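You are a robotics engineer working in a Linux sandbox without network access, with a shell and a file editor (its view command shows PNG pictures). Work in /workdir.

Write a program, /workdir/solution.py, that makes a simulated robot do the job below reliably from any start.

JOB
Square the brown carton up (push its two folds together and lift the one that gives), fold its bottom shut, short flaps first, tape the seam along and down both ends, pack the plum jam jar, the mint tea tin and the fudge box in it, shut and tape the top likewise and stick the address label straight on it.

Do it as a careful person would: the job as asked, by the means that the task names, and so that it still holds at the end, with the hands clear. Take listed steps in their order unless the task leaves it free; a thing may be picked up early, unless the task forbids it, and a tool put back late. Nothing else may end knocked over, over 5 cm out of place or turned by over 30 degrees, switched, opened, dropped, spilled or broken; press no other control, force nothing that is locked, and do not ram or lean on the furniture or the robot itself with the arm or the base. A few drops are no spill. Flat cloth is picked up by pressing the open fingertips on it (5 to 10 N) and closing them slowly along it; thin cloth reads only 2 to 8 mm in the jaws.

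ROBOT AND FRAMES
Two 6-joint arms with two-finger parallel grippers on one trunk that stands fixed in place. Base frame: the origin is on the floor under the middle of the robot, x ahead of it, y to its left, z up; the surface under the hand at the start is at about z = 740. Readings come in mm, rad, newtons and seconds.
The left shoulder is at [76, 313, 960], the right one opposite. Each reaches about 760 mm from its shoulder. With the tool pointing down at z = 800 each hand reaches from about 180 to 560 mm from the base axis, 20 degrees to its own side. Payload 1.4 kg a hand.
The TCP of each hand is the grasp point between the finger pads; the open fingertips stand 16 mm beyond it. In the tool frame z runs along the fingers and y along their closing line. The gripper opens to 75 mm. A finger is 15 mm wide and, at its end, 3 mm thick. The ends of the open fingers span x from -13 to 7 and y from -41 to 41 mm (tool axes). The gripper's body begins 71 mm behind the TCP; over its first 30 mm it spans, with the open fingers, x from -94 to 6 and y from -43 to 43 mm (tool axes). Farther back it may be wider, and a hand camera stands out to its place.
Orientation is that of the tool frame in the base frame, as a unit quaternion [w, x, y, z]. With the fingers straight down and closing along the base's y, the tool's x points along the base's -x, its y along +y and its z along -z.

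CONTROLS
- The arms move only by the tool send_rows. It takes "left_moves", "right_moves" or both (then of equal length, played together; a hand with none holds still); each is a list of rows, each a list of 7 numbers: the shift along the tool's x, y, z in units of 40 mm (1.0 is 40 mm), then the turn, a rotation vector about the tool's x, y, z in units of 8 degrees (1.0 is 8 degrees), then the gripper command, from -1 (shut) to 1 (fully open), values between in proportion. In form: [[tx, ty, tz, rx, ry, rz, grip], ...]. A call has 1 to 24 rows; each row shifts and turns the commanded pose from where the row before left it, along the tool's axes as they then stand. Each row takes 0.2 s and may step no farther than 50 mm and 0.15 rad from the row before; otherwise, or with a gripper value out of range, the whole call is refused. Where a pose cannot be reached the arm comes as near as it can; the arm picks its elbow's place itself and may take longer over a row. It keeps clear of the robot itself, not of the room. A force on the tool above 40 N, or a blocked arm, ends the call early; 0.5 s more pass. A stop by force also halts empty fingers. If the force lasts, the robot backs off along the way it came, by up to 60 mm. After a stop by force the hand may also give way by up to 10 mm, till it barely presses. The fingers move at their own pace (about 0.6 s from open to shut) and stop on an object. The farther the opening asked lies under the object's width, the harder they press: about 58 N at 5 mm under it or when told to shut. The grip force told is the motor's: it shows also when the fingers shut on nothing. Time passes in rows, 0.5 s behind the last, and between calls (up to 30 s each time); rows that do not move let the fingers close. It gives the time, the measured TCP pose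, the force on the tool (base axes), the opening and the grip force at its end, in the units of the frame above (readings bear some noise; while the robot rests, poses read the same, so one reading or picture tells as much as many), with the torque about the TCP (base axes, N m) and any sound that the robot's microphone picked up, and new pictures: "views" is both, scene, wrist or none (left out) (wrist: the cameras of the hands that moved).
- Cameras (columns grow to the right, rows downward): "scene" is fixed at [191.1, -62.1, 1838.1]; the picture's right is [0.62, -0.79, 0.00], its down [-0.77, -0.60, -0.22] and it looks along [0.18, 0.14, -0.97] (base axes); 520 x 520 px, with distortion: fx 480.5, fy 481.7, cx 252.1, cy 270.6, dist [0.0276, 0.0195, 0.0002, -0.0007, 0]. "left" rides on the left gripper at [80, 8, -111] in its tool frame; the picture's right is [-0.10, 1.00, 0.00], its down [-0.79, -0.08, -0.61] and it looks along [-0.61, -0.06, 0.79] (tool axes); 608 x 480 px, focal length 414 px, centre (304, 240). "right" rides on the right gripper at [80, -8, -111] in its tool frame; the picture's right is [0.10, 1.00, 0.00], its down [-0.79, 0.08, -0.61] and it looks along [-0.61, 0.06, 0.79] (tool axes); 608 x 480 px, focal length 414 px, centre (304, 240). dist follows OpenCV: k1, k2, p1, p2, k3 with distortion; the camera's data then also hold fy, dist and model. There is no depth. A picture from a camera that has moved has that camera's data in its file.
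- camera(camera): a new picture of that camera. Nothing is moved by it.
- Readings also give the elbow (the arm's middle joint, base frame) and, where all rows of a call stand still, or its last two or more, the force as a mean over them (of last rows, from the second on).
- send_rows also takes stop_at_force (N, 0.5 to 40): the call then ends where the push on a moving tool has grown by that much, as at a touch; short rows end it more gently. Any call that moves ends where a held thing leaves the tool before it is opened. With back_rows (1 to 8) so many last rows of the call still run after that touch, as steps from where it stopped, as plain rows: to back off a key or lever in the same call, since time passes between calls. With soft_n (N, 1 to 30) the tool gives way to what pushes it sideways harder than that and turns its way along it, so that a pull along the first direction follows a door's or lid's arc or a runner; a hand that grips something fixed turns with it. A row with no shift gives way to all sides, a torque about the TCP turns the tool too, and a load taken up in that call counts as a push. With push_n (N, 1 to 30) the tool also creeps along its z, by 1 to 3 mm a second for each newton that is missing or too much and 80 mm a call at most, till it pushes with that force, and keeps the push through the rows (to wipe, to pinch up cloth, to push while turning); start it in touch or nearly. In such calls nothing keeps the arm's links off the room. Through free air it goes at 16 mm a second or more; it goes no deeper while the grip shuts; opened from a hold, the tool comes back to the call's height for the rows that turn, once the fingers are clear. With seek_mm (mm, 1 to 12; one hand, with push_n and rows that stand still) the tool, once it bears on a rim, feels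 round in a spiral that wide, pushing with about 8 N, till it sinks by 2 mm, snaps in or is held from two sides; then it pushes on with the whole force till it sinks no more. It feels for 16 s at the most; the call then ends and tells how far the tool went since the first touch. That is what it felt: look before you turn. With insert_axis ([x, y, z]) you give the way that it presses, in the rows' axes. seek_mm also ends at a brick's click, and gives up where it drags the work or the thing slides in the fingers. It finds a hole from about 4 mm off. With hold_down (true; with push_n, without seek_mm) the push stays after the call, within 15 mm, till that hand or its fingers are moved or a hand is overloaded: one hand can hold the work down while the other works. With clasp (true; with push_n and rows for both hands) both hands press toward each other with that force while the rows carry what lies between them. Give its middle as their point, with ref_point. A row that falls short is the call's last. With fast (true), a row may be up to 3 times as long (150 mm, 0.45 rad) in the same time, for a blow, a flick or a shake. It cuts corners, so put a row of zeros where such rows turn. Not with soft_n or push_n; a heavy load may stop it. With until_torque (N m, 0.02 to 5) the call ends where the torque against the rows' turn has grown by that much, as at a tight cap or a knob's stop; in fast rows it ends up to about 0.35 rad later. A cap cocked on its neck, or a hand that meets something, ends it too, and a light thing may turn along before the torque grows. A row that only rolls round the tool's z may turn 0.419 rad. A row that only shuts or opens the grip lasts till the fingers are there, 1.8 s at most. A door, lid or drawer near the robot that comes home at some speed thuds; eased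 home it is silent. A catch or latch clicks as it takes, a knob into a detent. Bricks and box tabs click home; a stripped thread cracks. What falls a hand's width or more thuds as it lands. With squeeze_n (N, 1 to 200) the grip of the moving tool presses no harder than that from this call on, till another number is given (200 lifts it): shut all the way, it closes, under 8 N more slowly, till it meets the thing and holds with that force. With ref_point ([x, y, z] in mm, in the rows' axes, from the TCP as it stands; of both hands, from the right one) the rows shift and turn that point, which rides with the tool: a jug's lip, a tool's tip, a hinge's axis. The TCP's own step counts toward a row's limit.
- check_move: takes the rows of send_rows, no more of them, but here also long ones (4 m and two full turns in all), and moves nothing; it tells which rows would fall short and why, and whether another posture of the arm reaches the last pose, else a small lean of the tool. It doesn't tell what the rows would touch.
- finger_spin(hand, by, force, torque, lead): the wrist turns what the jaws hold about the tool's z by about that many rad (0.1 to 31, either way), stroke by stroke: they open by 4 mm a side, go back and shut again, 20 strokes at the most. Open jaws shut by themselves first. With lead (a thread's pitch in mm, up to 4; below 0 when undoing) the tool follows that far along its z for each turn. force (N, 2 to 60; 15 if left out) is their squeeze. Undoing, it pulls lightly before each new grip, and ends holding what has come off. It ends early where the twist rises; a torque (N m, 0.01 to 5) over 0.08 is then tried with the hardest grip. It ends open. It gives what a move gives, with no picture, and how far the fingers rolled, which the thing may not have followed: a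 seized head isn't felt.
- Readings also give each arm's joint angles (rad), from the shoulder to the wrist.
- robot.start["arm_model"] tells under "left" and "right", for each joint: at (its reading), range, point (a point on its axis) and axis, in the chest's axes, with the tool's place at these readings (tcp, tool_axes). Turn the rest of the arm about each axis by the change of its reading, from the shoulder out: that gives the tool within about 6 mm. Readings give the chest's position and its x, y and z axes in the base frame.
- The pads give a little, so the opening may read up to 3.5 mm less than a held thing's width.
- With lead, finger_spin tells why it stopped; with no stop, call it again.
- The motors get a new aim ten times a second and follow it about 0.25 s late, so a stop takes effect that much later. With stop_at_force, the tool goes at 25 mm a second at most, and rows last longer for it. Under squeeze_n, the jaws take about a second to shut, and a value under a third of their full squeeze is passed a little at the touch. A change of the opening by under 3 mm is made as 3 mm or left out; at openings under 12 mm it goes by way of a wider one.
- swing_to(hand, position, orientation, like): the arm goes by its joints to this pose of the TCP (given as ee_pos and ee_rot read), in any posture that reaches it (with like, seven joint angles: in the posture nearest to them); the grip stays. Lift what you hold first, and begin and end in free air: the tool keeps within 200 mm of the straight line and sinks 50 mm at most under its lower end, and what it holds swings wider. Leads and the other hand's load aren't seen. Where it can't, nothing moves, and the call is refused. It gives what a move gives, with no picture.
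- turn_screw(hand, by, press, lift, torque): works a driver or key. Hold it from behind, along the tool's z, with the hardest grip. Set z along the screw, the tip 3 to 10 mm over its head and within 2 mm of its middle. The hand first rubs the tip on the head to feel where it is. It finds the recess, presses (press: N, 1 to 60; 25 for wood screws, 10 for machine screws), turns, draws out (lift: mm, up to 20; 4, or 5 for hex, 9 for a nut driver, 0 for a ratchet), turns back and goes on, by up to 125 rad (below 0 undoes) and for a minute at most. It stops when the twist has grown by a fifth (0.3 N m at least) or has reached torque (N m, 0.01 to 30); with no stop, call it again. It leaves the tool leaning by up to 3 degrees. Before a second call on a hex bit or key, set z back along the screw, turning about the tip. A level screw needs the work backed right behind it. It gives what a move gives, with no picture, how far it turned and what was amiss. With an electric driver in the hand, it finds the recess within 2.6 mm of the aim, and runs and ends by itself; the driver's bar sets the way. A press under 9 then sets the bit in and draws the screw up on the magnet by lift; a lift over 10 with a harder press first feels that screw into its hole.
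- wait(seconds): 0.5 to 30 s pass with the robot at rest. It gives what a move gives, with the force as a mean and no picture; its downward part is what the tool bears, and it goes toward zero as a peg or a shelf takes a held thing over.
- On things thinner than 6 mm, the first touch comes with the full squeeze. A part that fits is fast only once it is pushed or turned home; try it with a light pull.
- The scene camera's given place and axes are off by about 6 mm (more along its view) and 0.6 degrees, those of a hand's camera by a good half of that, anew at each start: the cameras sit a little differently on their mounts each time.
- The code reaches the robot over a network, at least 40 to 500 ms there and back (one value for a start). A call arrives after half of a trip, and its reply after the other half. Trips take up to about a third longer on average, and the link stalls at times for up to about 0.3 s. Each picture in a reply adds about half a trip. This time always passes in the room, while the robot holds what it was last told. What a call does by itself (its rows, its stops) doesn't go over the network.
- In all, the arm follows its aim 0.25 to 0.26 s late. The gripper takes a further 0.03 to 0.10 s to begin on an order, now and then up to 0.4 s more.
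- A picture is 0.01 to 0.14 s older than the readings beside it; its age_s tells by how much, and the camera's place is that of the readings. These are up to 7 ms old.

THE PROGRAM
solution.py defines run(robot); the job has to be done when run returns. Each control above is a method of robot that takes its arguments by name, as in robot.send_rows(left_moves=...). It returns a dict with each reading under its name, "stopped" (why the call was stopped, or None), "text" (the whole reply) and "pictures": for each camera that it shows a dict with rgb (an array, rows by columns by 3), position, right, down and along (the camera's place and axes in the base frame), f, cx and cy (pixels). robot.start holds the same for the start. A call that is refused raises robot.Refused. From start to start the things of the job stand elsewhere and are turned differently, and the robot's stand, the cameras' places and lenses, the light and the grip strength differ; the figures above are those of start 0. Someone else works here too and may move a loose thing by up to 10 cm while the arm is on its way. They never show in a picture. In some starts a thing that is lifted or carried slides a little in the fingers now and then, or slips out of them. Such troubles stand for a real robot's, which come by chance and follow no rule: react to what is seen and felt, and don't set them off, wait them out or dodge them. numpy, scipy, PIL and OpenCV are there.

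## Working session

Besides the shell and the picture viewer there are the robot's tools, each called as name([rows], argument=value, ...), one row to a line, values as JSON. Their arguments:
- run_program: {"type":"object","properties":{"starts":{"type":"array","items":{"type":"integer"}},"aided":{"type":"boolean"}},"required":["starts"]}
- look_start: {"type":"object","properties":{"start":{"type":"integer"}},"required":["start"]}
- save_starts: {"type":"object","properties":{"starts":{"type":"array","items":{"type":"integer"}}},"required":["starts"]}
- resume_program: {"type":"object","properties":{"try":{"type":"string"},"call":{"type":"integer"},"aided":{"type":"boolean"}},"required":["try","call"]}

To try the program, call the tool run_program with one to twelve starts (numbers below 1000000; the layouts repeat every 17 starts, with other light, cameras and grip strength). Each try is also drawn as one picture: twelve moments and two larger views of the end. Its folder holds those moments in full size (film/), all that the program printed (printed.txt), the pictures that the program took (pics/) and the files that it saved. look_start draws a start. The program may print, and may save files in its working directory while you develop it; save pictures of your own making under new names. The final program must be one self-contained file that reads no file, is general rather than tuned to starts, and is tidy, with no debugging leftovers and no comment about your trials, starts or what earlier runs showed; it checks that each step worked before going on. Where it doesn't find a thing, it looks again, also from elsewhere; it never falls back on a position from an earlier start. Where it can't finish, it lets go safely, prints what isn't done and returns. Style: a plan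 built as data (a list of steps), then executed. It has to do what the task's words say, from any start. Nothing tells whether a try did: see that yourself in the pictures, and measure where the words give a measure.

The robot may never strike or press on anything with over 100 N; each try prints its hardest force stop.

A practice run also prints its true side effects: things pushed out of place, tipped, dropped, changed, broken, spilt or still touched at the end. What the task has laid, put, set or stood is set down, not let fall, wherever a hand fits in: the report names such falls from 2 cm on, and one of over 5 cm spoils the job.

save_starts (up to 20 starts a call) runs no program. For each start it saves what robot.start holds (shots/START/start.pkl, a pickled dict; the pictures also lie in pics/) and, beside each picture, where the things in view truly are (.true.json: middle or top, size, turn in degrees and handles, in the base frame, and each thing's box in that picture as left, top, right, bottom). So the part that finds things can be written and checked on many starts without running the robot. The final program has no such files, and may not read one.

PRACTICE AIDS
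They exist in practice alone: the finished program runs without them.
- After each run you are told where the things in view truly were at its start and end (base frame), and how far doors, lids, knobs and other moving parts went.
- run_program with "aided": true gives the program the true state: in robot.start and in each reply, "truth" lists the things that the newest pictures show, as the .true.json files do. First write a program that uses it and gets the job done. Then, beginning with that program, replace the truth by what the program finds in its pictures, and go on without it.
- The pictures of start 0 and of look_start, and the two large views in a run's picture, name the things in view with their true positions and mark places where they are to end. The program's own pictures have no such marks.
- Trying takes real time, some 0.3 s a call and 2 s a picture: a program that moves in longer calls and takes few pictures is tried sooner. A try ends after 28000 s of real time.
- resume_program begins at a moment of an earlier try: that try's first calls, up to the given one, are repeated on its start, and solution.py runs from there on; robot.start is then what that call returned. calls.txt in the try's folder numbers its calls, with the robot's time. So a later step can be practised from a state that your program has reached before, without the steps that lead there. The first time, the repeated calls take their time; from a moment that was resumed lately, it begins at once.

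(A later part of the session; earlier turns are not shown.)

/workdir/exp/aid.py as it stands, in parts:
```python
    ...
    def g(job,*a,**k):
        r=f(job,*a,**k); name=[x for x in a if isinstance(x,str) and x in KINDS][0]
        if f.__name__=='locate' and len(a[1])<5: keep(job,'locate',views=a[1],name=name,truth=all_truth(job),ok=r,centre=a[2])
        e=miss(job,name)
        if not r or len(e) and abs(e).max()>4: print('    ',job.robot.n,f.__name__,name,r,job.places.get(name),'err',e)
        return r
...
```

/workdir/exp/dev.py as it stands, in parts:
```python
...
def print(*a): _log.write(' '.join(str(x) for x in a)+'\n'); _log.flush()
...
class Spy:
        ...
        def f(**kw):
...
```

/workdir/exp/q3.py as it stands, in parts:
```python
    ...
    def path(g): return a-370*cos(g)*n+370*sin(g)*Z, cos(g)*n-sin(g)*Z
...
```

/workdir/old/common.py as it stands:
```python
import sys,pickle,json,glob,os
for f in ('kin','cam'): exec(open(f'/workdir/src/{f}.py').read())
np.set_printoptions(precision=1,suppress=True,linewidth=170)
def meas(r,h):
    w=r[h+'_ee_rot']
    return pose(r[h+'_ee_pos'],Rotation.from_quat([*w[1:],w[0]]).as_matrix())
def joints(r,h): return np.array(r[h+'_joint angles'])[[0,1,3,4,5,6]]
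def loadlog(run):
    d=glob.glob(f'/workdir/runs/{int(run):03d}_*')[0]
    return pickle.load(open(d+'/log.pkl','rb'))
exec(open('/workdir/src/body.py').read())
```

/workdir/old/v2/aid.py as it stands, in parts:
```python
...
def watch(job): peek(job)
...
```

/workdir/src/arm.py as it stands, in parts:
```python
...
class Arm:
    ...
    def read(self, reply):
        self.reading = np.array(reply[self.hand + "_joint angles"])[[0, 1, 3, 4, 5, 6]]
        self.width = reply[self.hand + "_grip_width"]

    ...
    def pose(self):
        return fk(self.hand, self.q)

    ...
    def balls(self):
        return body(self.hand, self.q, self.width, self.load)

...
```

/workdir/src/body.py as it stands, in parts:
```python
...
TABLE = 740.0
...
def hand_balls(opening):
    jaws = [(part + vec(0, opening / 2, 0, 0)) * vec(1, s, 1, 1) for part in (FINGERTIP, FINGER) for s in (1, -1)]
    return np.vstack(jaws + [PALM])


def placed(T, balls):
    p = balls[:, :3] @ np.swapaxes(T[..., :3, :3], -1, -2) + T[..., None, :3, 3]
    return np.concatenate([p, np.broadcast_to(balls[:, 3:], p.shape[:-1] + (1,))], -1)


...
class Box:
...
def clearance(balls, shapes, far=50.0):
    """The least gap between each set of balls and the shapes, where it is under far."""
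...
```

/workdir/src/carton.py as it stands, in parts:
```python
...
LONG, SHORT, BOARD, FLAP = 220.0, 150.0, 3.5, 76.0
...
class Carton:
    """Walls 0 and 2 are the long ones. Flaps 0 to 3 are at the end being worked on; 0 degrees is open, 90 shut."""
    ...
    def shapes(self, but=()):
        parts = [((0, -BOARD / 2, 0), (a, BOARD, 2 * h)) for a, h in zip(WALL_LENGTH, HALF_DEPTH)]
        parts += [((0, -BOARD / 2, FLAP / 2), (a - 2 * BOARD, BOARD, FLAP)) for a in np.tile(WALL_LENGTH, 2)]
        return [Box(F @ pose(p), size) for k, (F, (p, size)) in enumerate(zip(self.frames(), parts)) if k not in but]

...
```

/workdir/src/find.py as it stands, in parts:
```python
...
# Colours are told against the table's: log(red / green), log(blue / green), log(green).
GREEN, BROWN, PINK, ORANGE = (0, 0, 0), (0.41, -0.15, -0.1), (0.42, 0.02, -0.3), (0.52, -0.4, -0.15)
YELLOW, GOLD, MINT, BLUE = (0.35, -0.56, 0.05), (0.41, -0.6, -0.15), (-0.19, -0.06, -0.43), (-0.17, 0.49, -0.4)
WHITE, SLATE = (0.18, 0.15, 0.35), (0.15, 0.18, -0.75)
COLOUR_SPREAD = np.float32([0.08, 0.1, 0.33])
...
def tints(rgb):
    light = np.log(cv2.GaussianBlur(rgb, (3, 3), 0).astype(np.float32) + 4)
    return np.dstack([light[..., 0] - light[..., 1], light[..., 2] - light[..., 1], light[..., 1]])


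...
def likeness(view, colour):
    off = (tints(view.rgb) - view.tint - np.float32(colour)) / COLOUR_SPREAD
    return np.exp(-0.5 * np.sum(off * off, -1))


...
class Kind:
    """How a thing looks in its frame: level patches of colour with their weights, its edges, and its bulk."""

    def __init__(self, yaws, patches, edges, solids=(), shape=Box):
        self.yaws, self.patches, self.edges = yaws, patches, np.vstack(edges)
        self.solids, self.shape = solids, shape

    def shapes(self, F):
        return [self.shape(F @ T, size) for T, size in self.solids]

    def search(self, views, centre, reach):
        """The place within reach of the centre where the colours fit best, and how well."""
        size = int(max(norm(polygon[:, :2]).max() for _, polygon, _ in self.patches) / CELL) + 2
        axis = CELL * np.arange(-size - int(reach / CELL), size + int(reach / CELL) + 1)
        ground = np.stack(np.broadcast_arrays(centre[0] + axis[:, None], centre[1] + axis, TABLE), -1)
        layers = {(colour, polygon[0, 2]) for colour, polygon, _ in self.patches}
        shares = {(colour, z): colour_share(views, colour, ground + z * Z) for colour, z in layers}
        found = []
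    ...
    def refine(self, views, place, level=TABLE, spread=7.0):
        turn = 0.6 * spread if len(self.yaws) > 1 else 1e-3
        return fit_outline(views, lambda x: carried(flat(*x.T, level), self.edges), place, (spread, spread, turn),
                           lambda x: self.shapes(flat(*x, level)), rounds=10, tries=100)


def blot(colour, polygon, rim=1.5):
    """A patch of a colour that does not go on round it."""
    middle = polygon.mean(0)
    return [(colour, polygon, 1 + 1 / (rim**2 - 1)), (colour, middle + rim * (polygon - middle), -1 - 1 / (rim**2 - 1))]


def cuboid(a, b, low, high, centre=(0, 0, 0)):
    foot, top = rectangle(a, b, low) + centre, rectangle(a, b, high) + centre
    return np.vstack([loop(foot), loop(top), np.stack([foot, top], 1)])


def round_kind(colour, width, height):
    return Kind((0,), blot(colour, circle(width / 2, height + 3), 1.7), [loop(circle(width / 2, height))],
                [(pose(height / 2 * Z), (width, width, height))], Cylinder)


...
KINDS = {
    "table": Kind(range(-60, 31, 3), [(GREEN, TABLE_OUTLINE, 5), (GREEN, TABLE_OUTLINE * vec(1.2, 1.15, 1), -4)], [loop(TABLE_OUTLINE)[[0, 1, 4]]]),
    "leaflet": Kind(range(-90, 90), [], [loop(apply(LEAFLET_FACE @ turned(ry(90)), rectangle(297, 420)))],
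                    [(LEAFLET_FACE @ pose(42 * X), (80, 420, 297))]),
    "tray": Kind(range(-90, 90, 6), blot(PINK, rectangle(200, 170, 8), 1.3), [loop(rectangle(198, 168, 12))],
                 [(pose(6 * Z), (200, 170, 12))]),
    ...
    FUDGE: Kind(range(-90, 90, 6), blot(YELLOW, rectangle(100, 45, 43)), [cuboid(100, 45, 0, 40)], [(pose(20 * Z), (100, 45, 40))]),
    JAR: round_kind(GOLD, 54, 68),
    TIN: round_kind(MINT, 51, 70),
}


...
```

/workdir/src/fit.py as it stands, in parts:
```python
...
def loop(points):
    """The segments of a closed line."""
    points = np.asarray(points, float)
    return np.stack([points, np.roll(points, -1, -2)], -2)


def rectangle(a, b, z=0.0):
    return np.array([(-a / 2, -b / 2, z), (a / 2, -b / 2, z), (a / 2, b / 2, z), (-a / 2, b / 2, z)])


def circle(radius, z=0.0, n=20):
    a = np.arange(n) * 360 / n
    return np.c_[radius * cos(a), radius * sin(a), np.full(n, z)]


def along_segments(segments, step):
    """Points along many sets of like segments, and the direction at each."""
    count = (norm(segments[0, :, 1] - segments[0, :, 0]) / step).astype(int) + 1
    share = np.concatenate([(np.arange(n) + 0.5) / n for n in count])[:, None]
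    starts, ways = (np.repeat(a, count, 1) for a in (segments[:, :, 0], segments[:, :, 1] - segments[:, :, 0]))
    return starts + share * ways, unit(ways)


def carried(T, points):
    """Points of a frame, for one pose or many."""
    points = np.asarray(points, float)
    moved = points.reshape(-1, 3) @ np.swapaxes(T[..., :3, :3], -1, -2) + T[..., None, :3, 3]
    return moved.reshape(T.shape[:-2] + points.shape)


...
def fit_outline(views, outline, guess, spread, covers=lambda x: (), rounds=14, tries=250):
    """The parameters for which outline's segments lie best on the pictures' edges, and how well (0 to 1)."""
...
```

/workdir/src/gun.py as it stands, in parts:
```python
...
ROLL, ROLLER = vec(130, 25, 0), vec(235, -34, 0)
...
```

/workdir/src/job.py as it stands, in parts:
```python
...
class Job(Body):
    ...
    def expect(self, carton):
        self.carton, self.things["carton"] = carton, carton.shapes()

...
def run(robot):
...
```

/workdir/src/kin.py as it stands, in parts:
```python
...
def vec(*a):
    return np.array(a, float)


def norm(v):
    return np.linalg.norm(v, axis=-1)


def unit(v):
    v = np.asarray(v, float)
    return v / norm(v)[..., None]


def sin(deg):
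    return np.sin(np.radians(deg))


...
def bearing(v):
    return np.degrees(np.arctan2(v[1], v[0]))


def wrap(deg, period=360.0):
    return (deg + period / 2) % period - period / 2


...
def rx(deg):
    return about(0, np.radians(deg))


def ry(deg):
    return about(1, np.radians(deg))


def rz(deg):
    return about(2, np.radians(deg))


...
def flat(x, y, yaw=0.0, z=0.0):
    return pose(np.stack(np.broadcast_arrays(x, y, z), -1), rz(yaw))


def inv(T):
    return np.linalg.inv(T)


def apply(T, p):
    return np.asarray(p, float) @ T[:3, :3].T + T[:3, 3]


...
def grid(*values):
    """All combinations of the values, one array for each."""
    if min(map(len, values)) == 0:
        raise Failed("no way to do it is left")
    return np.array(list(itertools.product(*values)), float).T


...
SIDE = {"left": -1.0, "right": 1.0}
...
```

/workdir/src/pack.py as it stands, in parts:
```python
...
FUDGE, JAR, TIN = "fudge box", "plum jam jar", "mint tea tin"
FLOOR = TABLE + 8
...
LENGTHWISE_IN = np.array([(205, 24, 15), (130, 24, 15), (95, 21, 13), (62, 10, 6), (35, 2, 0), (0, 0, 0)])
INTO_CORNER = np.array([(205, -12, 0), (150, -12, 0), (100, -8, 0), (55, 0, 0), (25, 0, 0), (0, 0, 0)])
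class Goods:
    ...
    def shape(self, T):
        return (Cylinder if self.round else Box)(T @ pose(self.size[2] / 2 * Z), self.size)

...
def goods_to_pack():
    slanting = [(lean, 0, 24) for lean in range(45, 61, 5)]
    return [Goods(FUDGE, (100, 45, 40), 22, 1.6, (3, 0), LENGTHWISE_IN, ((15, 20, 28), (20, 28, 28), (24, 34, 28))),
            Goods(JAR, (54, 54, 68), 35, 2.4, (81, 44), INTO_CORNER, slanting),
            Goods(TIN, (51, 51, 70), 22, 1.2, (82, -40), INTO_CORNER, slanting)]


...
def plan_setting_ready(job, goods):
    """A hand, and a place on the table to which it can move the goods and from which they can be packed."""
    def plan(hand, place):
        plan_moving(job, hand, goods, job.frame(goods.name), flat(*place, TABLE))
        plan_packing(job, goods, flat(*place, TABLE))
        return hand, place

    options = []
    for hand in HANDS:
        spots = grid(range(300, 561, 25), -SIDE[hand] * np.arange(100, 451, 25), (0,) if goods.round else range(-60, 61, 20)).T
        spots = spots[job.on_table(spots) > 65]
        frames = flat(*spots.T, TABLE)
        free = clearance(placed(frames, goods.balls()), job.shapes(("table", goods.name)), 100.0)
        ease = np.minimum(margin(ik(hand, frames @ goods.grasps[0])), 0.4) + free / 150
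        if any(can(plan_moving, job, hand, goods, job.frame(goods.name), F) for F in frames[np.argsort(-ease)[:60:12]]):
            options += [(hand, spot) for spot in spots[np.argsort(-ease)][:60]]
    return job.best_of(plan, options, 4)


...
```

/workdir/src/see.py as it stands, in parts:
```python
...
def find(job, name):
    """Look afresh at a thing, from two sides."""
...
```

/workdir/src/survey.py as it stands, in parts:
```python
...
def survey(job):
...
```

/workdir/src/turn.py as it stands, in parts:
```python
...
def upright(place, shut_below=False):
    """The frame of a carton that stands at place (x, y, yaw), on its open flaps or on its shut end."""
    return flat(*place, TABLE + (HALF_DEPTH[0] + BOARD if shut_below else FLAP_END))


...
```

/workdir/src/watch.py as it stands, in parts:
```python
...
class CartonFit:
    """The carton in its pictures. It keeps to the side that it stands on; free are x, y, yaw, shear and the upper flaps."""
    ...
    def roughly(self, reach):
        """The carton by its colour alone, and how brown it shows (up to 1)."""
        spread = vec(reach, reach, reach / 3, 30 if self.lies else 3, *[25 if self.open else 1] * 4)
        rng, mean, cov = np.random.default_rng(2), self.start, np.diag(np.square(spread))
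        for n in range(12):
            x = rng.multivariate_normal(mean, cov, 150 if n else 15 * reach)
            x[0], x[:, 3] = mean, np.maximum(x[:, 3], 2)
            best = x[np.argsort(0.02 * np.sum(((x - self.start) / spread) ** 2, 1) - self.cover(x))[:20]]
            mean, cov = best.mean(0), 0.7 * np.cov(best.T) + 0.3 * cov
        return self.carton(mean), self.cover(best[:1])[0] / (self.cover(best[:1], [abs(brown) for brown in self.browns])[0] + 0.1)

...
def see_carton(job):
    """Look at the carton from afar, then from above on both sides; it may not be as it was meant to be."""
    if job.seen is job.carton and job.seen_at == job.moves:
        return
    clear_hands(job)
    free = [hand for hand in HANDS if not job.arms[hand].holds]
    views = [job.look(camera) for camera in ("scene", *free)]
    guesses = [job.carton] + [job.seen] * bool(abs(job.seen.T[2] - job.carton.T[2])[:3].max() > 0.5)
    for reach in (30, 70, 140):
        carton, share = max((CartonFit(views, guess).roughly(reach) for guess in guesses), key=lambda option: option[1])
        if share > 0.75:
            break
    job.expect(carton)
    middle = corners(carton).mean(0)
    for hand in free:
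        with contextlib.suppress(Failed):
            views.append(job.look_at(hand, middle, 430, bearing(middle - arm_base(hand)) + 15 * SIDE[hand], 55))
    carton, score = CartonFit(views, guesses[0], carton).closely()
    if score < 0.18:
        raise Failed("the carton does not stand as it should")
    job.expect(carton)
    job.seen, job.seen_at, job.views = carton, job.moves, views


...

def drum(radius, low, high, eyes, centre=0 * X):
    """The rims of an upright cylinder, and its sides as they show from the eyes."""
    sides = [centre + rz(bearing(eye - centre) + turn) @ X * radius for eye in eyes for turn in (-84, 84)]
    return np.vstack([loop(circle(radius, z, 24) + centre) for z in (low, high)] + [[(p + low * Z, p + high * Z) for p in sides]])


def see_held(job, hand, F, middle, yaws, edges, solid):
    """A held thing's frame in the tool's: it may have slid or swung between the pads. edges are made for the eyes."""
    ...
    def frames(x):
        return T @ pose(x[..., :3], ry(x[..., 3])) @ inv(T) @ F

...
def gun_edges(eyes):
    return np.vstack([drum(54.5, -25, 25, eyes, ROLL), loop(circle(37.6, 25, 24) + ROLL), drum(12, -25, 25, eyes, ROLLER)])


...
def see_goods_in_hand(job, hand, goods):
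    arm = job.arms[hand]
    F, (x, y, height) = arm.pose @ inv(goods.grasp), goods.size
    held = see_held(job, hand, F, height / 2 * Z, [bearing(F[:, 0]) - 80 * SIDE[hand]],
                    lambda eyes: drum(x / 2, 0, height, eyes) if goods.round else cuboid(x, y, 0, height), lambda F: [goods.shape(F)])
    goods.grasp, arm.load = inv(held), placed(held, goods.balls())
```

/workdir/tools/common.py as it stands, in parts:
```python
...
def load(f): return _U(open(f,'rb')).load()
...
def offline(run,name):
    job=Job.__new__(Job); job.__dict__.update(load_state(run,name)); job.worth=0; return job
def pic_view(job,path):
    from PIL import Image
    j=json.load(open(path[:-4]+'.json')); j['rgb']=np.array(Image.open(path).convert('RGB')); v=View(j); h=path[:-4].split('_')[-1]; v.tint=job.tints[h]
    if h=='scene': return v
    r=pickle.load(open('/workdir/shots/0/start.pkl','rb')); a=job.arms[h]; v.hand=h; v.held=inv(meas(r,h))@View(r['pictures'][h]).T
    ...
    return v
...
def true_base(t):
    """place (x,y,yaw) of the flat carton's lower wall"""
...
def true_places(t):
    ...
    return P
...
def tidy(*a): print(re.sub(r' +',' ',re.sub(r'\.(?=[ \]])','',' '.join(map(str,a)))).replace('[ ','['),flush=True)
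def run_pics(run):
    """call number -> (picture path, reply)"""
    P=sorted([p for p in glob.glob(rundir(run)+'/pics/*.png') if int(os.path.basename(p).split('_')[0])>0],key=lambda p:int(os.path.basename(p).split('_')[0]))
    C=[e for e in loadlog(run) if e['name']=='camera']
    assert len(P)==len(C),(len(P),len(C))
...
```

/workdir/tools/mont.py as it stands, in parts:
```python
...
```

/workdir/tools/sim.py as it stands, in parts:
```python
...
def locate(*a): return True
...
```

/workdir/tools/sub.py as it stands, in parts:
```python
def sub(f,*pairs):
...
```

```bash
cd /workdir && sed -n 1,58p src/body.py; cat src/carton.py; cat > /tmp/a.py <<'E'
exec(open('/workdir/tools/common.py').read())
c=Carton(upright((450,0,0),True),90,[0]*4+[90]*4); g=goods_to_pack()[0]
S=c.shapes()
for gr in g.grasps:
  print()
  for h in (0,10,20,35,50,65,80,95,110,130):
    a,t=grid(range(-15,50,2),range(-8,28,2) if h else range(-4,5,2))
    F=c.T@pose(np.c_[3+a,0*a,h+FLOOR-c.T[2,3]+0*a],ry(-t))
    r=np.minimum(clearance(placed(F@gr,hand_balls(52)),S[:8]),clearance(placed(F,g.balls()),S[:8]))
    k=(np.minimum(r,20)-abs(t-10)/20).argmax(); 
    an,tn=[np.interp(h,LENGTHWISE_IN[::-1,0],LENGTHWISE_IN[::-1,i]) for i in (1,2)]
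    Fn=c.T@pose((3+an,0,h+FLOOR-c.T[2,3]),ry(-tn))
    tidy(h,'best',a[k],t[k],round(r[k]),'now',round(an),round(tn),[int(clearance(placed(Fn@gr,hand_balls(52)),[S[i]])) for i in (1,5,3,7)])
E
python3 /tmp/a.py | pr -3 -t -w 150
```

```text
# ---------------------------------------------------------------- shapes and clearance

TABLE = 740.0
OPEN = 75.0
TIP = vec(-3.0, 0.0, 16.0)
TOE = vec(5.0, 0.0, 15.0)  # the corner of the fingers' ends on the camera's side
FINGERTIP = np.array([  # x, y beyond the pad, z, radius
    [-10, 1.5, 13, 3], [4, 1.5, 13, 3], [-15, 3, 4, 4], [-6, 3, 4, 4], [3, 3, 4, 4]], float)
FINGER = np.array([
    [-22, 5, -7, 6], [-11, 5, -7, 6], [1, 5, -7, 6], [-33, 8, -21, 8], [-17, 8, -21, 8], [-1, 8, -21, 8],
    [-50, 10, -37, 10], [-27, 10, -37, 10], [-3, 10, -37, 10], [-86, 12, -54, 13], [-60, 12, -54, 13],
    [-33, 12, -54, 13], [-6, 12, -54, 13], [3, 20, -54, 5], [3, 15, -38, 4]], float)
PALM = np.array([[x, y, -72, 15] for x in (-83, -46, -9) for y in (-31, 0, 31)]
                + [[x, y, -62, 6] for x in (-90, 2) for y in (-39, 39)] + [[-84, 0, -94, 16], [-44, 0, -105, 31], [-44, 0, -135, 31], [-44, 0, -168, 31]]
                + [[x, 0, -118, 7] for x in (0, 20, 40, 60)] + [[85, 0, -116, 18]], float)
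N_TIP, N_FINGER = 2 * len(FINGERTIP), 2 * (len(FINGERTIP) + len(FINGER))
LINK_RADII = vec(38, 36, 30, 36, 36, 32, 32, 34, 38, 42, 48, 40, 40, 50, 50)
NOTHING = np.zeros((0, 4))


YAW, LEAN, TWIST = grid(range(-180, 180, 15), range(0, 91, 10), range(-180, 180, 20))
YAW, LEAN, TWIST = (a[(LEAN > 0) | (YAW == 0)] for a in (YAW, LEAN, TWIST))
ATTITUDES = down(YAW, LEAN, TWIST - YAW)


def tip_at(p, R):
    """The tool pose that puts the middle of the fingers' ends at p."""
    return pose(np.asarray(p, float) - R @ TIP, R)


def overhang(normal, R):
    """How far the corners of the shut fingers' ends stand out against a surface's normal."""
    return np.sum(np.abs(np.sum(R * normal[..., None], -2)) * vec(9, 3, 0), -1, keepdims=True)


def touch_at(p, normal, R):
    """The tool pose in which the shut fingers' ends just touch a surface at p."""
    return tip_at(p + normal * overhang(normal, R), R)


def toes(p, towards, slant, lean, side):
    """Poses with the toe at p, the fingers' flat slanting towards a direction, and the fingers leaning across it."""
    R = axes_zx(towards * sin(slant)[:, None] - Z * cos(slant)[:, None], side[:, None] * np.cross(Z, towards)) @ ry(-lean)
    return pose(p - R @ TOE, R)


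def hand_balls(opening):
    jaws = [(part + vec(0, opening / 2, 0, 0)) * vec(1, s, 1, 1) for part in (FINGERTIP, FINGER) for s in (1, -1)]
    return np.vstack(jaws + [PALM])


def placed(T, balls):
    p = balls[:, :3] @ np.swapaxes(T[..., :3, :3], -1, -2) + T[..., None, :3, 3]
    return np.concatenate([p, np.broadcast_to(balls[:, 3:], p.shape[:-1] + (1,))], -1)


def body(hand, q, opening, load=NOTHING):

# ---------------------------------------------------------------- the carton's shape

LONG, SHORT, BOARD, FLAP = 220.0, 150.0, 3.5, 76.0
WALL_LENGTH = vec(LONG, SHORT, LONG, SHORT)
HALF_DEPTH = vec(50.5, 47.0, 50.5, 47.0)
LYING = np.column_stack([-Y, Z, -X])


def panel_frames(shear, flaps):
    """Frames of the four walls, then of the upper and the lower flaps: x along the hinge, y inward, z outward."""
    shear, flaps = np.asarray(shear, float)[..., None], np.asarray(flaps, float)
    across = vec(-1, 0, 1, 0) * SHORT / 2
    walls = flat(vec(0, 1, 0, -1) * LONG / 2 + across * cos(shear), across * sin(shear),
                 vec(0, 0, 180, 180) + vec(0, 1, 0, 1) * shear)
    upper = walls @ pose(HALF_DEPTH[:, None] * Z, rx(-flaps[..., :4]))
    lower = walls @ turned(ry(180)) @ pose(HALF_DEPTH[:, None] * Z, rx(-flaps[..., 4:]))
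    return np.concatenate(np.broadcast_arrays(walls, upper, lower), -3)


def lying_pose(place, shear):
    """The carton's frame when it lies on the wall whose middle is at place (x, y, yaw), its bottom to the robot."""
    offset = np.stack(np.broadcast_arrays(0.0, -SHORT / 2 * cos(shear), TABLE + BOARD + SHORT / 2 * sin(shear)), -1)
    return flat(*place) @ pose(offset, LYING)


class Carton:
    """Walls 0 and 2 are the long ones. Flaps 0 to 3 are at the end being worked on; 0 degrees is open, 90 shut."""

    def __init__(self, T, shear=90.0, flaps=(0,) * 8):
        self.T, self.shear, self.flaps = T, shear, np.array(flaps, float)

    @property
    def taped(self):
        return self.flaps[4:].min() > 60

    def frames(self):
        return self.T @ panel_frames(self.shear, self.flaps)

    def shapes(self, but=()):
        parts = [((0, -BOARD / 2, 0), (a, BOARD, 2 * h)) for a, h in zip(WALL_LENGTH, HALF_DEPTH)]
        parts += [((0, -BOARD / 2, FLAP / 2), (a - 2 * BOARD, BOARD, FLAP)) for a in np.tile(WALL_LENGTH, 2)]
        return [Box(F @ pose(p), size) for k, (F, (p, size)) in enumerate(zip(self.frames(), parts)) if k not in but]

    def base(self):
        """Place (x, y, yaw) of the wall that the lying carton rests on."""
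        return vec(*self.frames()[0, :2, 3], bearing(-self.T[:3, 2]))
						  						    
0 best -7.0 -4.0 4 now 0 0 [6, 3, 15, 3]	  0 best -7.0 -4.0 4 now 0 0 [9, 4, 7, 3]	    0 best 9.0 4.0 4 now 0 0 [13, 4, 3, 2]
10 best 49.0 26.0 9 now 1 0 [12, 3, 23, 4]	  10 best 47.0 26.0 12 now 1 0 [16, 3, 14, 3]	    10 best 47.0 26.0 14 now 1 0 [20, 4, 8, 3]
20 best 49.0 26.0 9 now 1 0 [20, 2, 32, 4]	  20 best 47.0 26.0 12 now 1 0 [25, 2, 23, 4]	    20 best 47.0 26.0 14 now 1 0 [29, 3, 16, 3]
35 best 49.0 26.0 9 now 2 0 [33, 1, 46, 5]	  35 best 47.0 26.0 12 now 2 0 [38, 2, 36, 5]	    35 best 47.0 26.0 14 now 2 0 [38, 2, 28, 4]
50 best 49.0 26.0 10 now 6 3 [48, 3, 50, 3]	  50 best 47.0 24.0 14 now 6 3 [47, 4, 44, 3]	    50 best 43.0 22.0 15 now 6 3 [46, 5, 36, 3]
65 best 47.0 22.0 13 now 11 7 [50, 7, 50, 1]	  65 best 43.0 18.0 16 now 11 7 [50, 10, 50, 2]	    65 best 39.0 16.0 18 now 11 7 [48, 13, 45, 2]
80 best 35.0 12.0 17 now 16 10 [50, 20, 50, 4]	  80 best 29.0 8.0 18 now 16 10 [50, 25, 50, 2]	    80 best 37.0 14.0 18 now 16 10 [47, 29, 50, 3]
95 best 25.0 10.0 20 now 21 13 [50, 37, 50, 9]	  95 best 31.0 10.0 20 now 21 13 [50, 37, 50, 4]    95 best 33.0 10.0 21 now 21 13 [50, 37, 50, 3]
110 best -15.0 10.0 24 now 22 14 [50, 43, 50, 20] 110 best 19.0 10.0 21 now 22 14 [50, 42, 50, 13]  110 best 27.0 10.0 21 now 22 14 [50, 40, 50, 8]
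130 best -15.0 10.0 34 now 24 15 [50, 49, 50, 36] 130 best -15.0 10.0 34 now 24 15 [50, 44, 50, 27] 130 best -15.0 10.0 25 now 24 15 [50, 39, 50, 21]
```

```bash
cd /workdir && cat > /tmp/a.py <<'E'
exec(open('/workdir/tools/common.py').read())
c=Carton(upright((450,0,0),True),90,[0]*4+[90]*4); G=goods_to_pack()
S=c.shapes(); Fr=c.frames()
edge=lambda k: Box(Fr[k]@pose((0,-BOARD/2,FLAP-1)),(143,BOARD,2))
def ev(g,way,y=0,yaw=0,tilt=0):
  for gr in g.grasps[::2 if not g.round else 3]:
    W=np.array([a+(b-a)*s for a,b in zip(way,way[1:]) for s in np.arange(0,1,.1)]+[way[-1]],float)
    F=c.T@pose(np.c_[g.spot[0]+W[:,1],0*W[:,0]+y,W[:,0]+FLOOR-c.T[2,3]],rz(yaw)@rx(tilt)@ry(-W[:,2])); B=placed(F@gr,hand_balls(52))
    cam=B[:,-1]; o=[]
    for k in (7,5):
        e=edge(k); above=B[...,2]>e.T[2,3]-3; BB=B.copy(); BB[...,2]+=~above*500
        r=clearance(BB,[e]); o+=[int(r.min()),int(W[r.argmin(),0])]
    tidy(g.name[:5],'edges near,h,far,h',o,'faces',[int(clearance(B,[S[i]]).min()) for i in (1,5,3,7,0,4,2,6)],'goods',int(clearance(placed(F,g.balls()),S[:8]).min()))
ev(G[0],LENGTHWISE_IN)
for w in ([(205,36,16),(110,38,16),(65,43,19),(38,43,23),(18,22,11),(0,0,0)],[(205,40,20),(110,40,20),(65,43,21),(32,43,23),(14,20,10),(0,0,0)],[(205,38,17),(110,40,17),(65,42,18),(30,38,19),(14,16,8),(0,0,0)]):
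    print(w); ev(G[0],np.array(w))
ev(G[1],INTO_CORNER,44,8,10)
E
python3 /tmp/a.py
```

```text
fudge edges near,h,far,h [1, 65, 4, 56] faces [6, 1, 15, 1, 24, 24, 23, 23] goods 34
fudge edges near,h,far,h [3, 88, 5, 48] faces [13, 2, 3, 2, 24, 24, 23, 23] goods 34
[(205, 36, 16), (110, 38, 16), (65, 43, 19), (38, 43, 23), (18, 22, 11), (0, 0, 0)]
fudge edges near,h,far,h [13, 83, 6, 48] faces [6, 3, 13, 3, 24, 24, 23, 23] goods 16
fudge edges near,h,far,h [17, 101, 10, 32] faces [13, 4, 3, 2, 24, 24, 23, 23] goods 16
[(205, 40, 20), (110, 40, 20), (65, 43, 21), (32, 43, 23), (14, 20, 10), (0, 0, 0)]
fudge edges near,h,far,h [9, 92, 6, 41] faces [6, 3, 10, 3, 24, 24, 23, 23] goods 16
fudge edges near,h,far,h [14, 110, 11, 30] faces [13, 4, 3, 2, 24, 24, 23, 23] goods 16
[(205, 38, 17), (110, 40, 17), (65, 42, 18), (30, 38, 19), (14, 16, 8), (0, 0, 0)]
fudge edges near,h,far,h [13, 83, 1, 47] faces [6, 1, 14, 3, 24, 24, 23, 23] goods 17
fudge edges near,h,far,h [17, 101, 7, 37] faces [13, 4, 3, 2, 24, 24, 23, 23] goods 17
plum edges near,h,far,h [20, 95, -8, 20] faces [11, -8, 27, 20, 45, 44, 4, 3] goods 0
plum edges near,h,far,h [11, 130, 21, 20] faces [15, 15, 21, 11, 44, 38, 3, 3] goods 0
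```

```bash
cd /workdir && cat >> /tmp/a.py <<'E'
g=G[0]
def score(way):
    W=np.array([a+(b-a)*s for a,b in zip(way,way[1:]) for s in np.arange(0,1,.125)]+[way[-1]],float)
    F=c.T@pose(np.c_[g.spot[0]+W[:,1],0*W[:,0],W[:,0]+FLOOR-c.T[2,3]],ry(-W[:,2])); o=[]
    for gr in g.grasps:
        B=placed(F@gr,hand_balls(52))
        for k in (7,5):
            e=edge(k); BB=B.copy(); BB[...,2]+=(B[...,2]<=e.T[2,3]-3)*500; o.append(clearance(BB,[e]).min())
        o.append(clearance(B,S[:8]).min()+11)
    o.append(clearance(placed(F,g.balls()),S[:8]).min()); o.append((W[:,0]-50*sin(W[:,2]))[:-5].min()+8)
    return min(o)+.1*np.mean(o)-way[:,2].max()/15-way[:,1].max()/30
way=np.array([(205,32,15),(115,34,15),(65,43,19),(38,47,25),(18,26,13),(0,0,0)],float); s=score(way); rng=np.random.default_rng(0)
for i in range(1500):
    w=way.copy(); w[1:5]+=rng.integers(-2,3,(4,3))*(rng.random((4,3))<.3); w[0,1:]=w[1,1:]; w[1,0]=125
    t=score(w)
    if t>s: way,s=w,t
print(way.astype(int).tolist(),s); ev(g,way)
E
python3 /tmp/a.py | tail -3
```

```text
[[205, 38, 1], [125, 38, 1], [69, 42, 21], [39, 42, 26], [21, 22, 11], [0, 0, 0]] 12.139159557354448
fudge edges near,h,far,h [14, 80, 14, 51] faces [6, 3, 6, 2, 24, 24, 23, 23] goods 17
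fudge edges near,h,far,h [23, 91, 13, 113] faces [13, 4, 3, 2, 24, 24, 23, 23] goods 17
```

```bash
cd /workdir && cp -r src old/src_0930 && cat tools/sub.py && cat > /tmp/e.py <<'E'
import sys; sys.path.insert(0,'/workdir/tools')
from sub import sub
sub('src/fit.py','''def along_segments(''','''def sides(radius, low, high, eyes, centre=0 * X):
    """The sides of an upright cylinder as they show from the eyes."""
    turns = [bearing(eye - centre) + np.degrees(np.arccos(min(radius / norm((eye - centre)[:2]), 1))) * way for eye in eyes for way in (-1, 1)]
    return (centre + radius * rz(vec(*turns)) @ X)[:, None] + np.outer((low, high), Z)


def along_segments(''')
sub('src/watch.py','''def drum(radius, low, high, eyes, centre=0 * X):
    """The rims of an upright cylinder, and its sides as they show from the eyes."""
    sides = [centre + rz(bearing(eye - centre) + turn) @ X * radius for eye in eyes for turn in (-84, 84)]
    return np.vstack([loop(circle(radius, z, 24) + centre) for z in (low, high)] + [[(p + low * Z, p + high * Z) for p in sides]])


''','',
'''    return np.vstack([drum(54.5, -25, 25, eyes, ROLL), loop(circle(37.6, 25, 24) + ROLL), drum(12, -25, 25, eyes, ROLLER)])''',
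'''    drums = ((54.5, ROLL), (12, ROLLER))
    rims = [loop(circle(radius, z, 24) + centre) for radius, centre in drums for z in (-25, 25)]
    return np.vstack([*rims, loop(circle(37.6, 25, 24) + ROLL), *(sides(radius, -25, 25, eyes, centre) for radius, centre in drums)])''',
'''    F, (x, y, height) = arm.pose @ inv(goods.grasp), goods.size
    held = see_held(job, hand, F, height / 2 * Z, [bearing(F[:, 0]) - 80 * SIDE[hand]],
                    lambda eyes: drum(x / 2, 0, height, eyes) if goods.round else cuboid(x, y, 0, height), lambda F: [goods.shape(F)])''',
'''    F, kind = arm.pose @ inv(goods.grasp), KINDS[goods.name]
    held = see_held(job, hand, F, goods.size[2] / 2 * Z, [bearing(F[:, 0]) - 80 * SIDE[hand]], kind.outline, kind.shapes)''',
'''            x[0], x[:, 3] = mean, np.maximum(x[:, 3], 2)
''','''            x[0], x[:, 3] = mean, np.maximum(x[:, 3], 2)
            x[:, :2] = np.clip(x[:, :2], self.start[:2] - 2 * reach, self.start[:2] + 2 * reach)
''',
'''    for reach in (30, 70, 140):
        carton, share = max((CartonFit(views, guess).roughly(reach) for guess in guesses), key=lambda option: option[1])
        if share > 0.75:
            break
''','''    options = []
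    for reach in (30, 70):
        if not any(share > 0.75 for _, share in options):
            options += [CartonFit(views, guess).roughly(reach) for guess in guesses]
    carton = max(options, key=lambda option: option[1])[0]
''','''    if score < 0.18:
        raise''','''    if score < 0.18:
        job.expect(guesses[0])
        raise''')
sub('src/find.py','''(0.52, -0.4, -0.15)
YELLOW, GOLD, MINT, BLUE = (0.35, -0.56, 0.05), (0.41, -0.6, -0.15), (-0.19, -0.06, -0.43), (-0.17, 0.49, -0.4)
WHITE, SLATE = (0.18, 0.15, 0.35), (0.15, 0.18, -0.75)''','''(0.54, -0.5, -0.2)
YELLOW, GOLD, MINT, BLUE = (0.32, -0.58, 0.1), (0.4, -0.62, -0.15), (-0.18, -0.07, -0.45), (-0.17, 0.49, -0.4)
WHITE, SLATE, PLUM, CREAM = (0.18, 0.15, 0.35), (0.15, 0.18, -0.75), (0.65, 0.2, -1.4), (0.2, 0.05, 0)''',
'''    off = (tints(view.rgb) - view.tint - np.float32(colour)) / COLOUR_SPREAD
''','''    """How like the colour each pixel is; strong colours differ most from one camera to the next."""
    off = (tints(view.rgb) - view.tint - np.float32(colour)) / np.maximum(COLOUR_SPREAD, 0.27 * np.abs(np.float32(colour)) * np.float32([0.7, 1, 1]))
''',
'''    """How a thing looks in its frame: level patches of colour with their weights, its edges, and its bulk."""

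    def __init__(self, yaws, patches, edges, solids=(), shape=Box):
        self.yaws, self.patches, self.edges = yaws, patches, np.vstack(edges)
        self.solids, self.shape = solids, shape

    def shapes(self, F):
        return [self.shape(F @ T, size) for T, size in self.solids]
''','''    """How a thing looks: level patches of colour with their weights; and in its frame, which lies as rest says, its edges and bulk."""

    def __init__(self, yaws, patches, edges, solids=(), shape=Box, rest=np.eye(4)):
        self.yaws, self.patches, self.edges = yaws, patches, np.vstack(edges)
        self.solids, self.shape, self.rest = solids, shape, rest

    def shapes(self, F):
        return [self.shape(F @ T, size) for T, size in self.solids]

    def outline(self, eyes):
        drums = [(size[0] / 2, T[2, 3] - size[2] / 2, T[2, 3] + size[2] / 2) for T, size in self.solids if self.shape is Cylinder]
        return np.vstack([self.edges, *(sides(*drum, eyes) for drum in drums)])

    def fallen(self, patches):
        """The same round thing on its side, its lid ahead."""
        rest = pose((-self.edges[..., 2].max() / 2, 0, self.edges[..., 0].max()), ry(90))
        return Kind(range(-180, 180, 10), patches, [self.edges], self.solids, self.shape, rest)
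''',
'''        turn = 0.6 * spread if len(self.yaws) > 1 else 1e-3
        return fit_outline(views, lambda x: carried(flat(*x.T, level), self.edges), place, (spread, spread, turn),
                           lambda x: self.shapes(flat(*x, level)), rounds=10, tries=100)
''','''        """The place near the given one where the edges fit best, and how well."""
        def frames(x):
            return flat(*x.T) @ self.rest

        start = vec(*place, level)
        edges = self.outline(apply(inv(frames(start)), [v.T[:3, 3] for v in views[-2:]]))
        turn = 0.6 * spread if len(self.yaws) > 1 else 1e-3
        x, score = fit_outline(views, lambda x: carried(frames(x), edges), start, (spread, spread, turn, 1.5),
                               lambda x: self.shapes(frames(x)), rounds=10, tries=120)
        return x[:3], score
''',
'''def round_kind(colour, width, height):
    return Kind((0,), blot(colour, circle(width / 2, height + 3), 1.7), [loop(circle(width / 2, height))],
                [(pose(height / 2 * Z), (width, width, height))], Cylinder)
''','''def round_kind(colour, rims, drums):
    """A thing with a lid of that colour, from its rims (radius, height), the top one first, and its drums (radius, low, high)."""
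    return Kind((0,), blot(colour, circle(*rims[0]) + 3 * Z, 1.7), [loop(circle(*rim)) for rim in rims],
                [(pose((low + high) / 2 * Z), (2 * radius, 2 * radius, high - low)) for radius, low, high in drums], Cylinder)
''',
'''    JAR: round_kind(GOLD, 54, 68),
    TIN: round_kind(MINT, 51, 70),
}
''','''    JAR: round_kind(GOLD, ((24.5, 68), (24.5, 57), (27, 1)), ((27, 0, 50), (24.5, 56, 68))),
    TIN: round_kind(MINT, ((25.5, 70), (25.5, 57), (25.5, 53), (25.5, 0)), ((25.5, 0, 70),)),
}
JAR_BODY = rectangle(54, 46, 42) - 6 * X
FALLEN = {JAR: KINDS[JAR].fallen([(PLUM, JAR_BODY, 0.7), (CREAM, JAR_BODY, 0.4), (GOLD, rectangle(12, 42, 42) + 28 * X, 0.6)]),
          TIN: KINDS[TIN].fallen(blot(MINT, rectangle(70, 46, 42)))}
''')
E
python3 /tmp/e.py; grep -n "def flat" -A6 src/kin.py; grep -n "def vec" -A3 src/kin.py; grep -n "KINDS\[" src/*.py | grep -v "^src/find" | cut -c1-170
```

```text
def sub(f,*pairs):
    f='/workdir/'+f; s=open(f).read()
    for a,b in zip(pairs[::2],pairs[1::2]):
        assert a in s,(f,a); s=s.replace(a,b)
    open(f,'w').write(s)
102:def flat(x, y, yaw=0.0, z=0.0):
103-    return pose(np.stack(np.broadcast_arrays(x, y, z), -1), rz(yaw))
104-
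105-
106-def inv(T):
107-    return np.linalg.inv(T)
108-
35:def vec(*a):
36-    return np.array(a, float)
37-
38-
src/job.py:28:            self.things[name] = [Balls(placed(lying_gun(place), GUN_BALLS))] if name == "gun" else KINDS[name].shapes(F)
src/see.py:11:    place, fit = KINDS[name].search(views, centre, reach)
src/see.py:13:        job.put(name, KINDS[name].refine([v for v in views if v.hand], place, job.level(place))[0])
src/see.py:34:    low, high = KINDS[name].edges.min((0, 1)), KINDS[name].edges.max((0, 1))
src/see.py:57:    place, fit = KINDS[name].refine([job.look(hand)], job.places[name], job.level(job.places[name]), 3)
src/see.py:65:    edges = np.vstack([apply(job.frame(name), KINDS[name].edges) for name in job.places])
src/see.py:76:    job.put("table", KINDS["table"].refine(hands, KINDS["table"].search(job.views, (550, -150), 400)[0])[0])
src/watch.py:185:    F, kind = arm.pose @ inv(goods.grasp), KINDS[goods.name]
```

```bash
cd /workdir && cat > tools/ev_find.py <<'E'
exec(open('/workdir/tools/mont.py').read().split("if __name__")[0])
from multiprocessing import Pool
def tp(t,n):
    if n=='carton': return true_base(t)
    return true_places({**{k:t.get(k,dict(centre=[0,0,0],yaw=0,handles=[[0,0,0]])) for k in (FUDGE,JAR,TIN,'gift tray','address label','blue tape gun')},'brown carton inside':dict(yaw=0),'brown carton':dict(centre=[0,0,0])})[n]
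def err(p,q,n):
    e=p-q; e[2]=wrap(e[2],180)*(n not in(JAR,TIN)); return e
def loc(f):
    d=load(f); n=d['name']; V=d['views']; K=KINDS[n]; p,fit=K.search(V,d['centre'],140 if len(V)==3 else 620); q=tp(d['truth'],n)
    lev=d['truth'][n]['centre'][2]-d['truth'][n]['size'][2]/2 if n in(FUDGE,JAR,TIN) else TABLE
    r,s=K.refine([v for v in V if v.hand],p,lev); return 'loc',n,f[5:8]+f[14:17]+f[22:27],fit,s,err(r,q,n)
def sur(f):
    d=load(f); run=re.search(r'runs/0*(\d+)_start(\d+)',f); V=offline(run[1]+'_'+run[2],'1').views; o=[]
    for n in ('tray','feeder','gun',FUDGE,JAR,TIN):
        p,fit=KINDS[n].search(V,d['places']['table'],620); r,s=KINDS[n].refine([v for v in V if v.hand],p,TABLE+4*(n in(FUDGE,JAR,TIN))); o.append(('sur',n,f[5:8]+f[14:17],fit,s,err(r,tp(d['truth'],n),n)))
    return o
def near(run):
    job=offline(run,'2'); o=[]
    for k,(p,r) in run_pics(run).items():
        if 'scene' in p: continue
        for t in r.get('truth',[]):
            n=t['name']
            if n in (FUDGE,JAR,TIN) and t['tilt']==0 and t['centre'][2]-t['size'][2]/2<745.5 and norm(vec(*json.load(open(p[:-4]+'.json'))['position'])-t['centre'])<215:
                v=pic_view(job,p); q=vec(*t['centre'][:2],t['yaw'])
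                if unit(vec(*t['centre'])-v.T[:3,3])@v.T[:3,2]<.88: continue
                r_,s=KINDS[n].refine([v],q+(-4,1,0),t['centre'][2]-t['size'][2]/2,3); o.append(('near',n,run+'/%d'%k,1,s,err(r_,q,n)))
    return o
if __name__=='__main__':
    P=Pool(2); R=[]
    if 'l' in sys.argv[1]: R+=P.map(loc,[f for f in glob.glob(f'runs/{sys.argv[2]}*/data/*locate.pkl') if '125' not in f and len(load(f)['views'])==3 ])
    if 's' in sys.argv[1]: R+=sum(P.map(sur,glob.glob(f'runs/{sys.argv[2]}*/data/*survey.pkl')),[])
    if 'n' in sys.argv[1]: R+=sum(P.map(near,[re.search(r'runs/0*(\d+)_start(\d+)',f).expand(r'\1_\2') for f in glob.glob(f'runs/{sys.argv[2]}*/state_17.pkl')]),[])
    pickle.dump(R,open('/tmp/R.pkl','wb'))
    for key in sorted({r[:2] for r in R}):
        A=[r for r in R if r[:2]==key]; E=np.array([r[5] for r in A])
        tidy(*key,len(A),'fit',np.percentile([100*r[3] for r in A],(0,10,50)).round(),'edge',np.percentile([100*r[4] for r in A],(0,10,50)).round(),'err med',np.median(E,0),'dev max',abs(E-np.median(E,0)).max(0),[r[2] for r in A if norm(r[5][:2])>9][:6])
E
time python3 tools/ev_find.py lsn '09[67]'
```

```text
loc carton 6 fit [6 7 11] edge [-1 0 2] err med [83.6 -119.2 -37.2] dev max [8.2 37.2 9.3] ['096130/0074', '096130/0093', '096130/0055', '096132/0058', '096132/0128', '096132/0093']
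loc feeder 2 fit [106 106 108] edge [61 61 62] err med [-1 -0.9 0.1] dev max [0.6 0.4 0.2] []
loc fudge box 17 fit [1 1 50] edge [25 26 68] err med [0.7 1.6 -0.4] dev max [375.1 432.8 18 ] ['097138/0516', '097138/0479', '097138/0442', '097138/0405']
loc gun 19 fit [1 53 69] edge [0 35 51] err med [0.1 -2.1 0.9] dev max [624.9 245 68.9] ['096132/0079', '096132/0114']
loc mint tea tin 7 fit [60 61 63] edge [41 43 48] err med [0.4 1.5 0 ] dev max [2.6 0.4 0 ] []
loc plum jam jar 3 fit [62 63 67] edge [33 34 36] err med [-0.6 2.8 0 ] dev max [2.7 1.2 0 ] []
near fudge box 5 fit [100 100 100] edge [78 78 80] err med [-1 2.7 0 ] dev max [1.5 1.7 0.7] []
near mint tea tin 8 fit [100 100 100] edge [40 41 46] err med [1.3 2.5 0 ] dev max [1.1 1 0 ] []
near plum jam jar 7 fit [100 100 100] edge [44 44 46] err med [-1.1 2.5 0 ] dev max [4 1.7 0 ] []
sur feeder 22 fit [87 94 100] edge [36 60 67] err med [-0.8 -0.2 0.3] dev max [4.3 5.1 1.1] []
sur fudge box 22 fit [45 48 53] edge [35 42 57] err med [-0.9 0.8 -0.2] dev max [7.2 6 3.2] ['097150']
sur gun 22 fit [45 50 64] edge [41 43 52] err med [0.4 -0.2 0.7] dev max [4.9 30.7 10.5] ['097150', '096127', '096119']
sur mint tea tin 22 fit [27 43 58] edge [30 34 40] err med [-1.2 0.4 0 ] dev max [7.2 7.3 0 ] ['097150']
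sur plum jam jar 22 fit [41 44 54] edge [25 30 39] err med [-2.9 -0 0 ] dev max [6.5 4.3 0 ] ['096120']
sur tray 22 fit [24 30 33] edge [34 37 41] err med [-3.1 0.8 -0.2] dev max [8 6.6 1.5] ['097150', '096123']
real	1m54.158s
user	3m13.706s
sys	0m14.877s
```

```bash
cd /workdir && cat src/gun.py; python3 - <<'E'
exec(open('/workdir/tools/common.py').read())
for r in pickle.load(open('/tmp/R.pkl','rb')):
    if r[0]=='sur' and (r[1]=='gun' and norm(r[5][:2])>6 or r[1]==TIN and r[3]<.45): tidy(r)
E
```

```text
# ---------------------------------------------------------------- the tape gun

# The gun's frame: origin in the handle's middle, x towards the roll, y to its upper side, z up as it lies.
ROLL, ROLLER = vec(130, 25, 0), vec(235, -34, 0)
GUN_LEVEL = TABLE + 29
GUN_WEIGHT, GUN_MIDDLE = 4.0, vec(110, 0, -5)
GUN_BALLS = np.array([(x, 0, 0, 14) for x in range(-48, 60, 20)]
                     + [(*(ROLL + p), 15) for z in (-14, 14) for p in circle(40, z, 10)]
                     + [(*(ROLLER + (x, y, z)), 12) for x, y in ((0, 0), (-10, 14), (-37, 8), (-65, 10)) for z in (-17, 17)])
TAPING_GRASP = pose((38, 0, -6), down(0, 10, 180))
GUN_AS_TAKEN = inv(TAPING_GRASP) @ pose((5, 0, 4.5))  # the pads draw the handle in a little


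def lying_gun(place):
    return flat(*place, GUN_LEVEL)


def pick_and_place(starts, ends, lift):
    """Hand poses for moving a thing: before the grasp, at it, lifted, over the goal, at it, and withdrawn."""
    return np.stack([starts @ pose(-60 * Z), starts, shifted(starts, lift * Z), shifted(ends, lift * Z), ends,
                     ends @ pose(-60 * Z)], -3)


def plan_gun_shift(job, start, goal):
    A, B = lying_gun(start), lying_gun(goal)
    way = np.vstack([placed(blend(A, B, s), GUN_BALLS) for s in np.linspace(0.25, 1, 4)])
    if clearance(way, job.shapes(("gun", "table"))) < 12:
        raise Failed("no room for the tape gun")
    job.need_table(*apply(B, [ROLL + 30 * X, ROLL - 50 * Y, ROLL - 50 * X, ROLLER]))
    lean, tilt = grid(range(-20, 51, 10), (0, 3, 6))
    spots = np.outer(np.minimum(1.2 * lean - 2, 22), X) - 4 * Z  # upright fingers have to keep farther from the roll
    grasps = pose(spots, rx(tilt) @ down(0, lean))
    return job.best("right", pick_and_place(A @ grasps, B @ grasps, 14), 55, np.maximum(20 - lean, 0) / 40 + tilt / 6,
                    but=("gun", "arm"), touching=("table",))


def plan_gun_grasp(job, place):
    T = lying_gun(place) @ TAPING_GRASP
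    return job.best("right", np.array([[T @ pose(-60 * Z), T, shifted(T, 110 * Z)]]), 55, but=("gun", "arm"), touching=("table",))


def gun_spot(job, home):
    """A place near the gun's own where it can be taken the other way round, as taping needs."""
    dx, dy, yaw = grid(range(-60, 141, 20), range(-120, 61, 20), range(20, 91, 10))
    spots = home + np.c_[dx, dy, yaw]
    grasps = lying_gun(spots.T) @ TAPING_GRASP
    cost = norm((spots - home) * (1, 1, 2)) / 400 - np.minimum(margin(ik("right", grasps)), 0.3) / 0.15
    return job.best_place(spots[np.argsort(cost)][:300], lambda spot: (plan_gun_grasp(job, spot), plan_gun_shift(job, home, spot)), 6)


def take_handle(job, above, T):
    job.ease(right=T)
    job.grasp("right", 15, 27, "gun", above)
    job.arms["right"].weight = GUN_WEIGHT, apply(inv(T) @ lying_gun(job.places["gun"]), GUN_MIDDLE)


def leave_handle(job, T, place):
    job.move(step=8, hold=1, right=T)
    job.release("right", 55, T @ pose(-60 * Z))
    job.put("gun", place)


def shift_gun(job, goal):
    path = approach(job, "right", "gun", 55, lambda: plan_gun_shift(job, job.places["gun"], goal))
    take_handle(job, *path[:2])
    job.move(step=12, turn=5, right=path[2:4])
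    leave_handle(job, path[4], goal)


def put_gun_back(job):
    places = nearest(job.gun_home + grid((0, 12, 22), (0, -12, -22), (0,)).T, job.gun_home)
    find(job, "gun")
    if not gun_is_home(job):
        shift_gun(job, job.best_place(places, lambda place: plan_gun_shift(job, job.places["gun"], place), 3))


def gun_is_home(job):
    off = inv(lying_gun(job.gun_home)) @ lying_gun(job.places["gun"])
    return abs(bearing(off[:, 0])) < 15 and max(norm(apply(off, p) - p) for p in (0 * X, GUN_MIDDLE)) < 38


def take_gun(job):
    find(job, "gun")
    if not can(plan_gun_grasp, job, job.places["gun"]):
        shift_gun(job, gun_spot(job, job.places["gun"]))
    path = approach(job, "right", "gun", 55, lambda: plan_gun_grasp(job, job.places["gun"]))
    take_handle(job, *path[:2])
    job.gun_in_hand = GUN_AS_TAKEN
    job.arms["right"].load = placed(job.gun_in_hand, GUN_BALLS)
    job.move(step=15, hold=1, right=path[2])
    job.arms["right"].weigh()


def put_gun_down(job):
    T = lying_gun(job.places["gun"]) @ pose(4.5 * Z) @ inv(job.gun_in_hand)
    job.travel("right", shifted(T, 70 * Z))
    job.ease(right=shifted(T, 12 * Z))
    leave_handle(job, T, job.places["gun"])


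def gun_at(seam, x, z, steep):
    """The gun with its roller at x along the seam and z over it, and its handle raised by steep."""
    R = ry(-np.asarray(steep, float)) @ np.column_stack([-X, Z, Y])
    return seam @ pose(np.stack(np.broadcast_arrays(x, 0, z), -1) - R @ ROLLER, R)
('sur', 'mint tea tin', '097141', np.float32(0.37417695), np.float64(0.342518786145117), array([-2.8, -0.7, 0 ]))
('sur', 'gun', '097150', np.float32(0.5972257), np.float64(0.425978099153438), array([5.3, -30.9, 11.3]))
('sur', 'gun', '096127', np.float32(0.61803454), np.float64(0.4085589340107802), array([-2.9, -11 , 7.4]))
('sur', 'gun', '097151', np.float32(0.4470781), np.float64(0.584797594771432), array([0.4, -7.8, 3.2]))
('sur', 'gun', '096119', np.float32(0.494108), np.float64(0.4848374250922334), array([1.6, 15.2, -7.4]))
('sur', 'mint tea tin', '096124', np.float32(0.26976478), np.float64(0.3589150028435959), array([-1.1, -0.5, 0 ]))
('sur', 'mint tea tin', '097148', np.float32(0.4162509), np.float64(0.3018880160376355), array([-1.5, -0.2, 0 ]))
```

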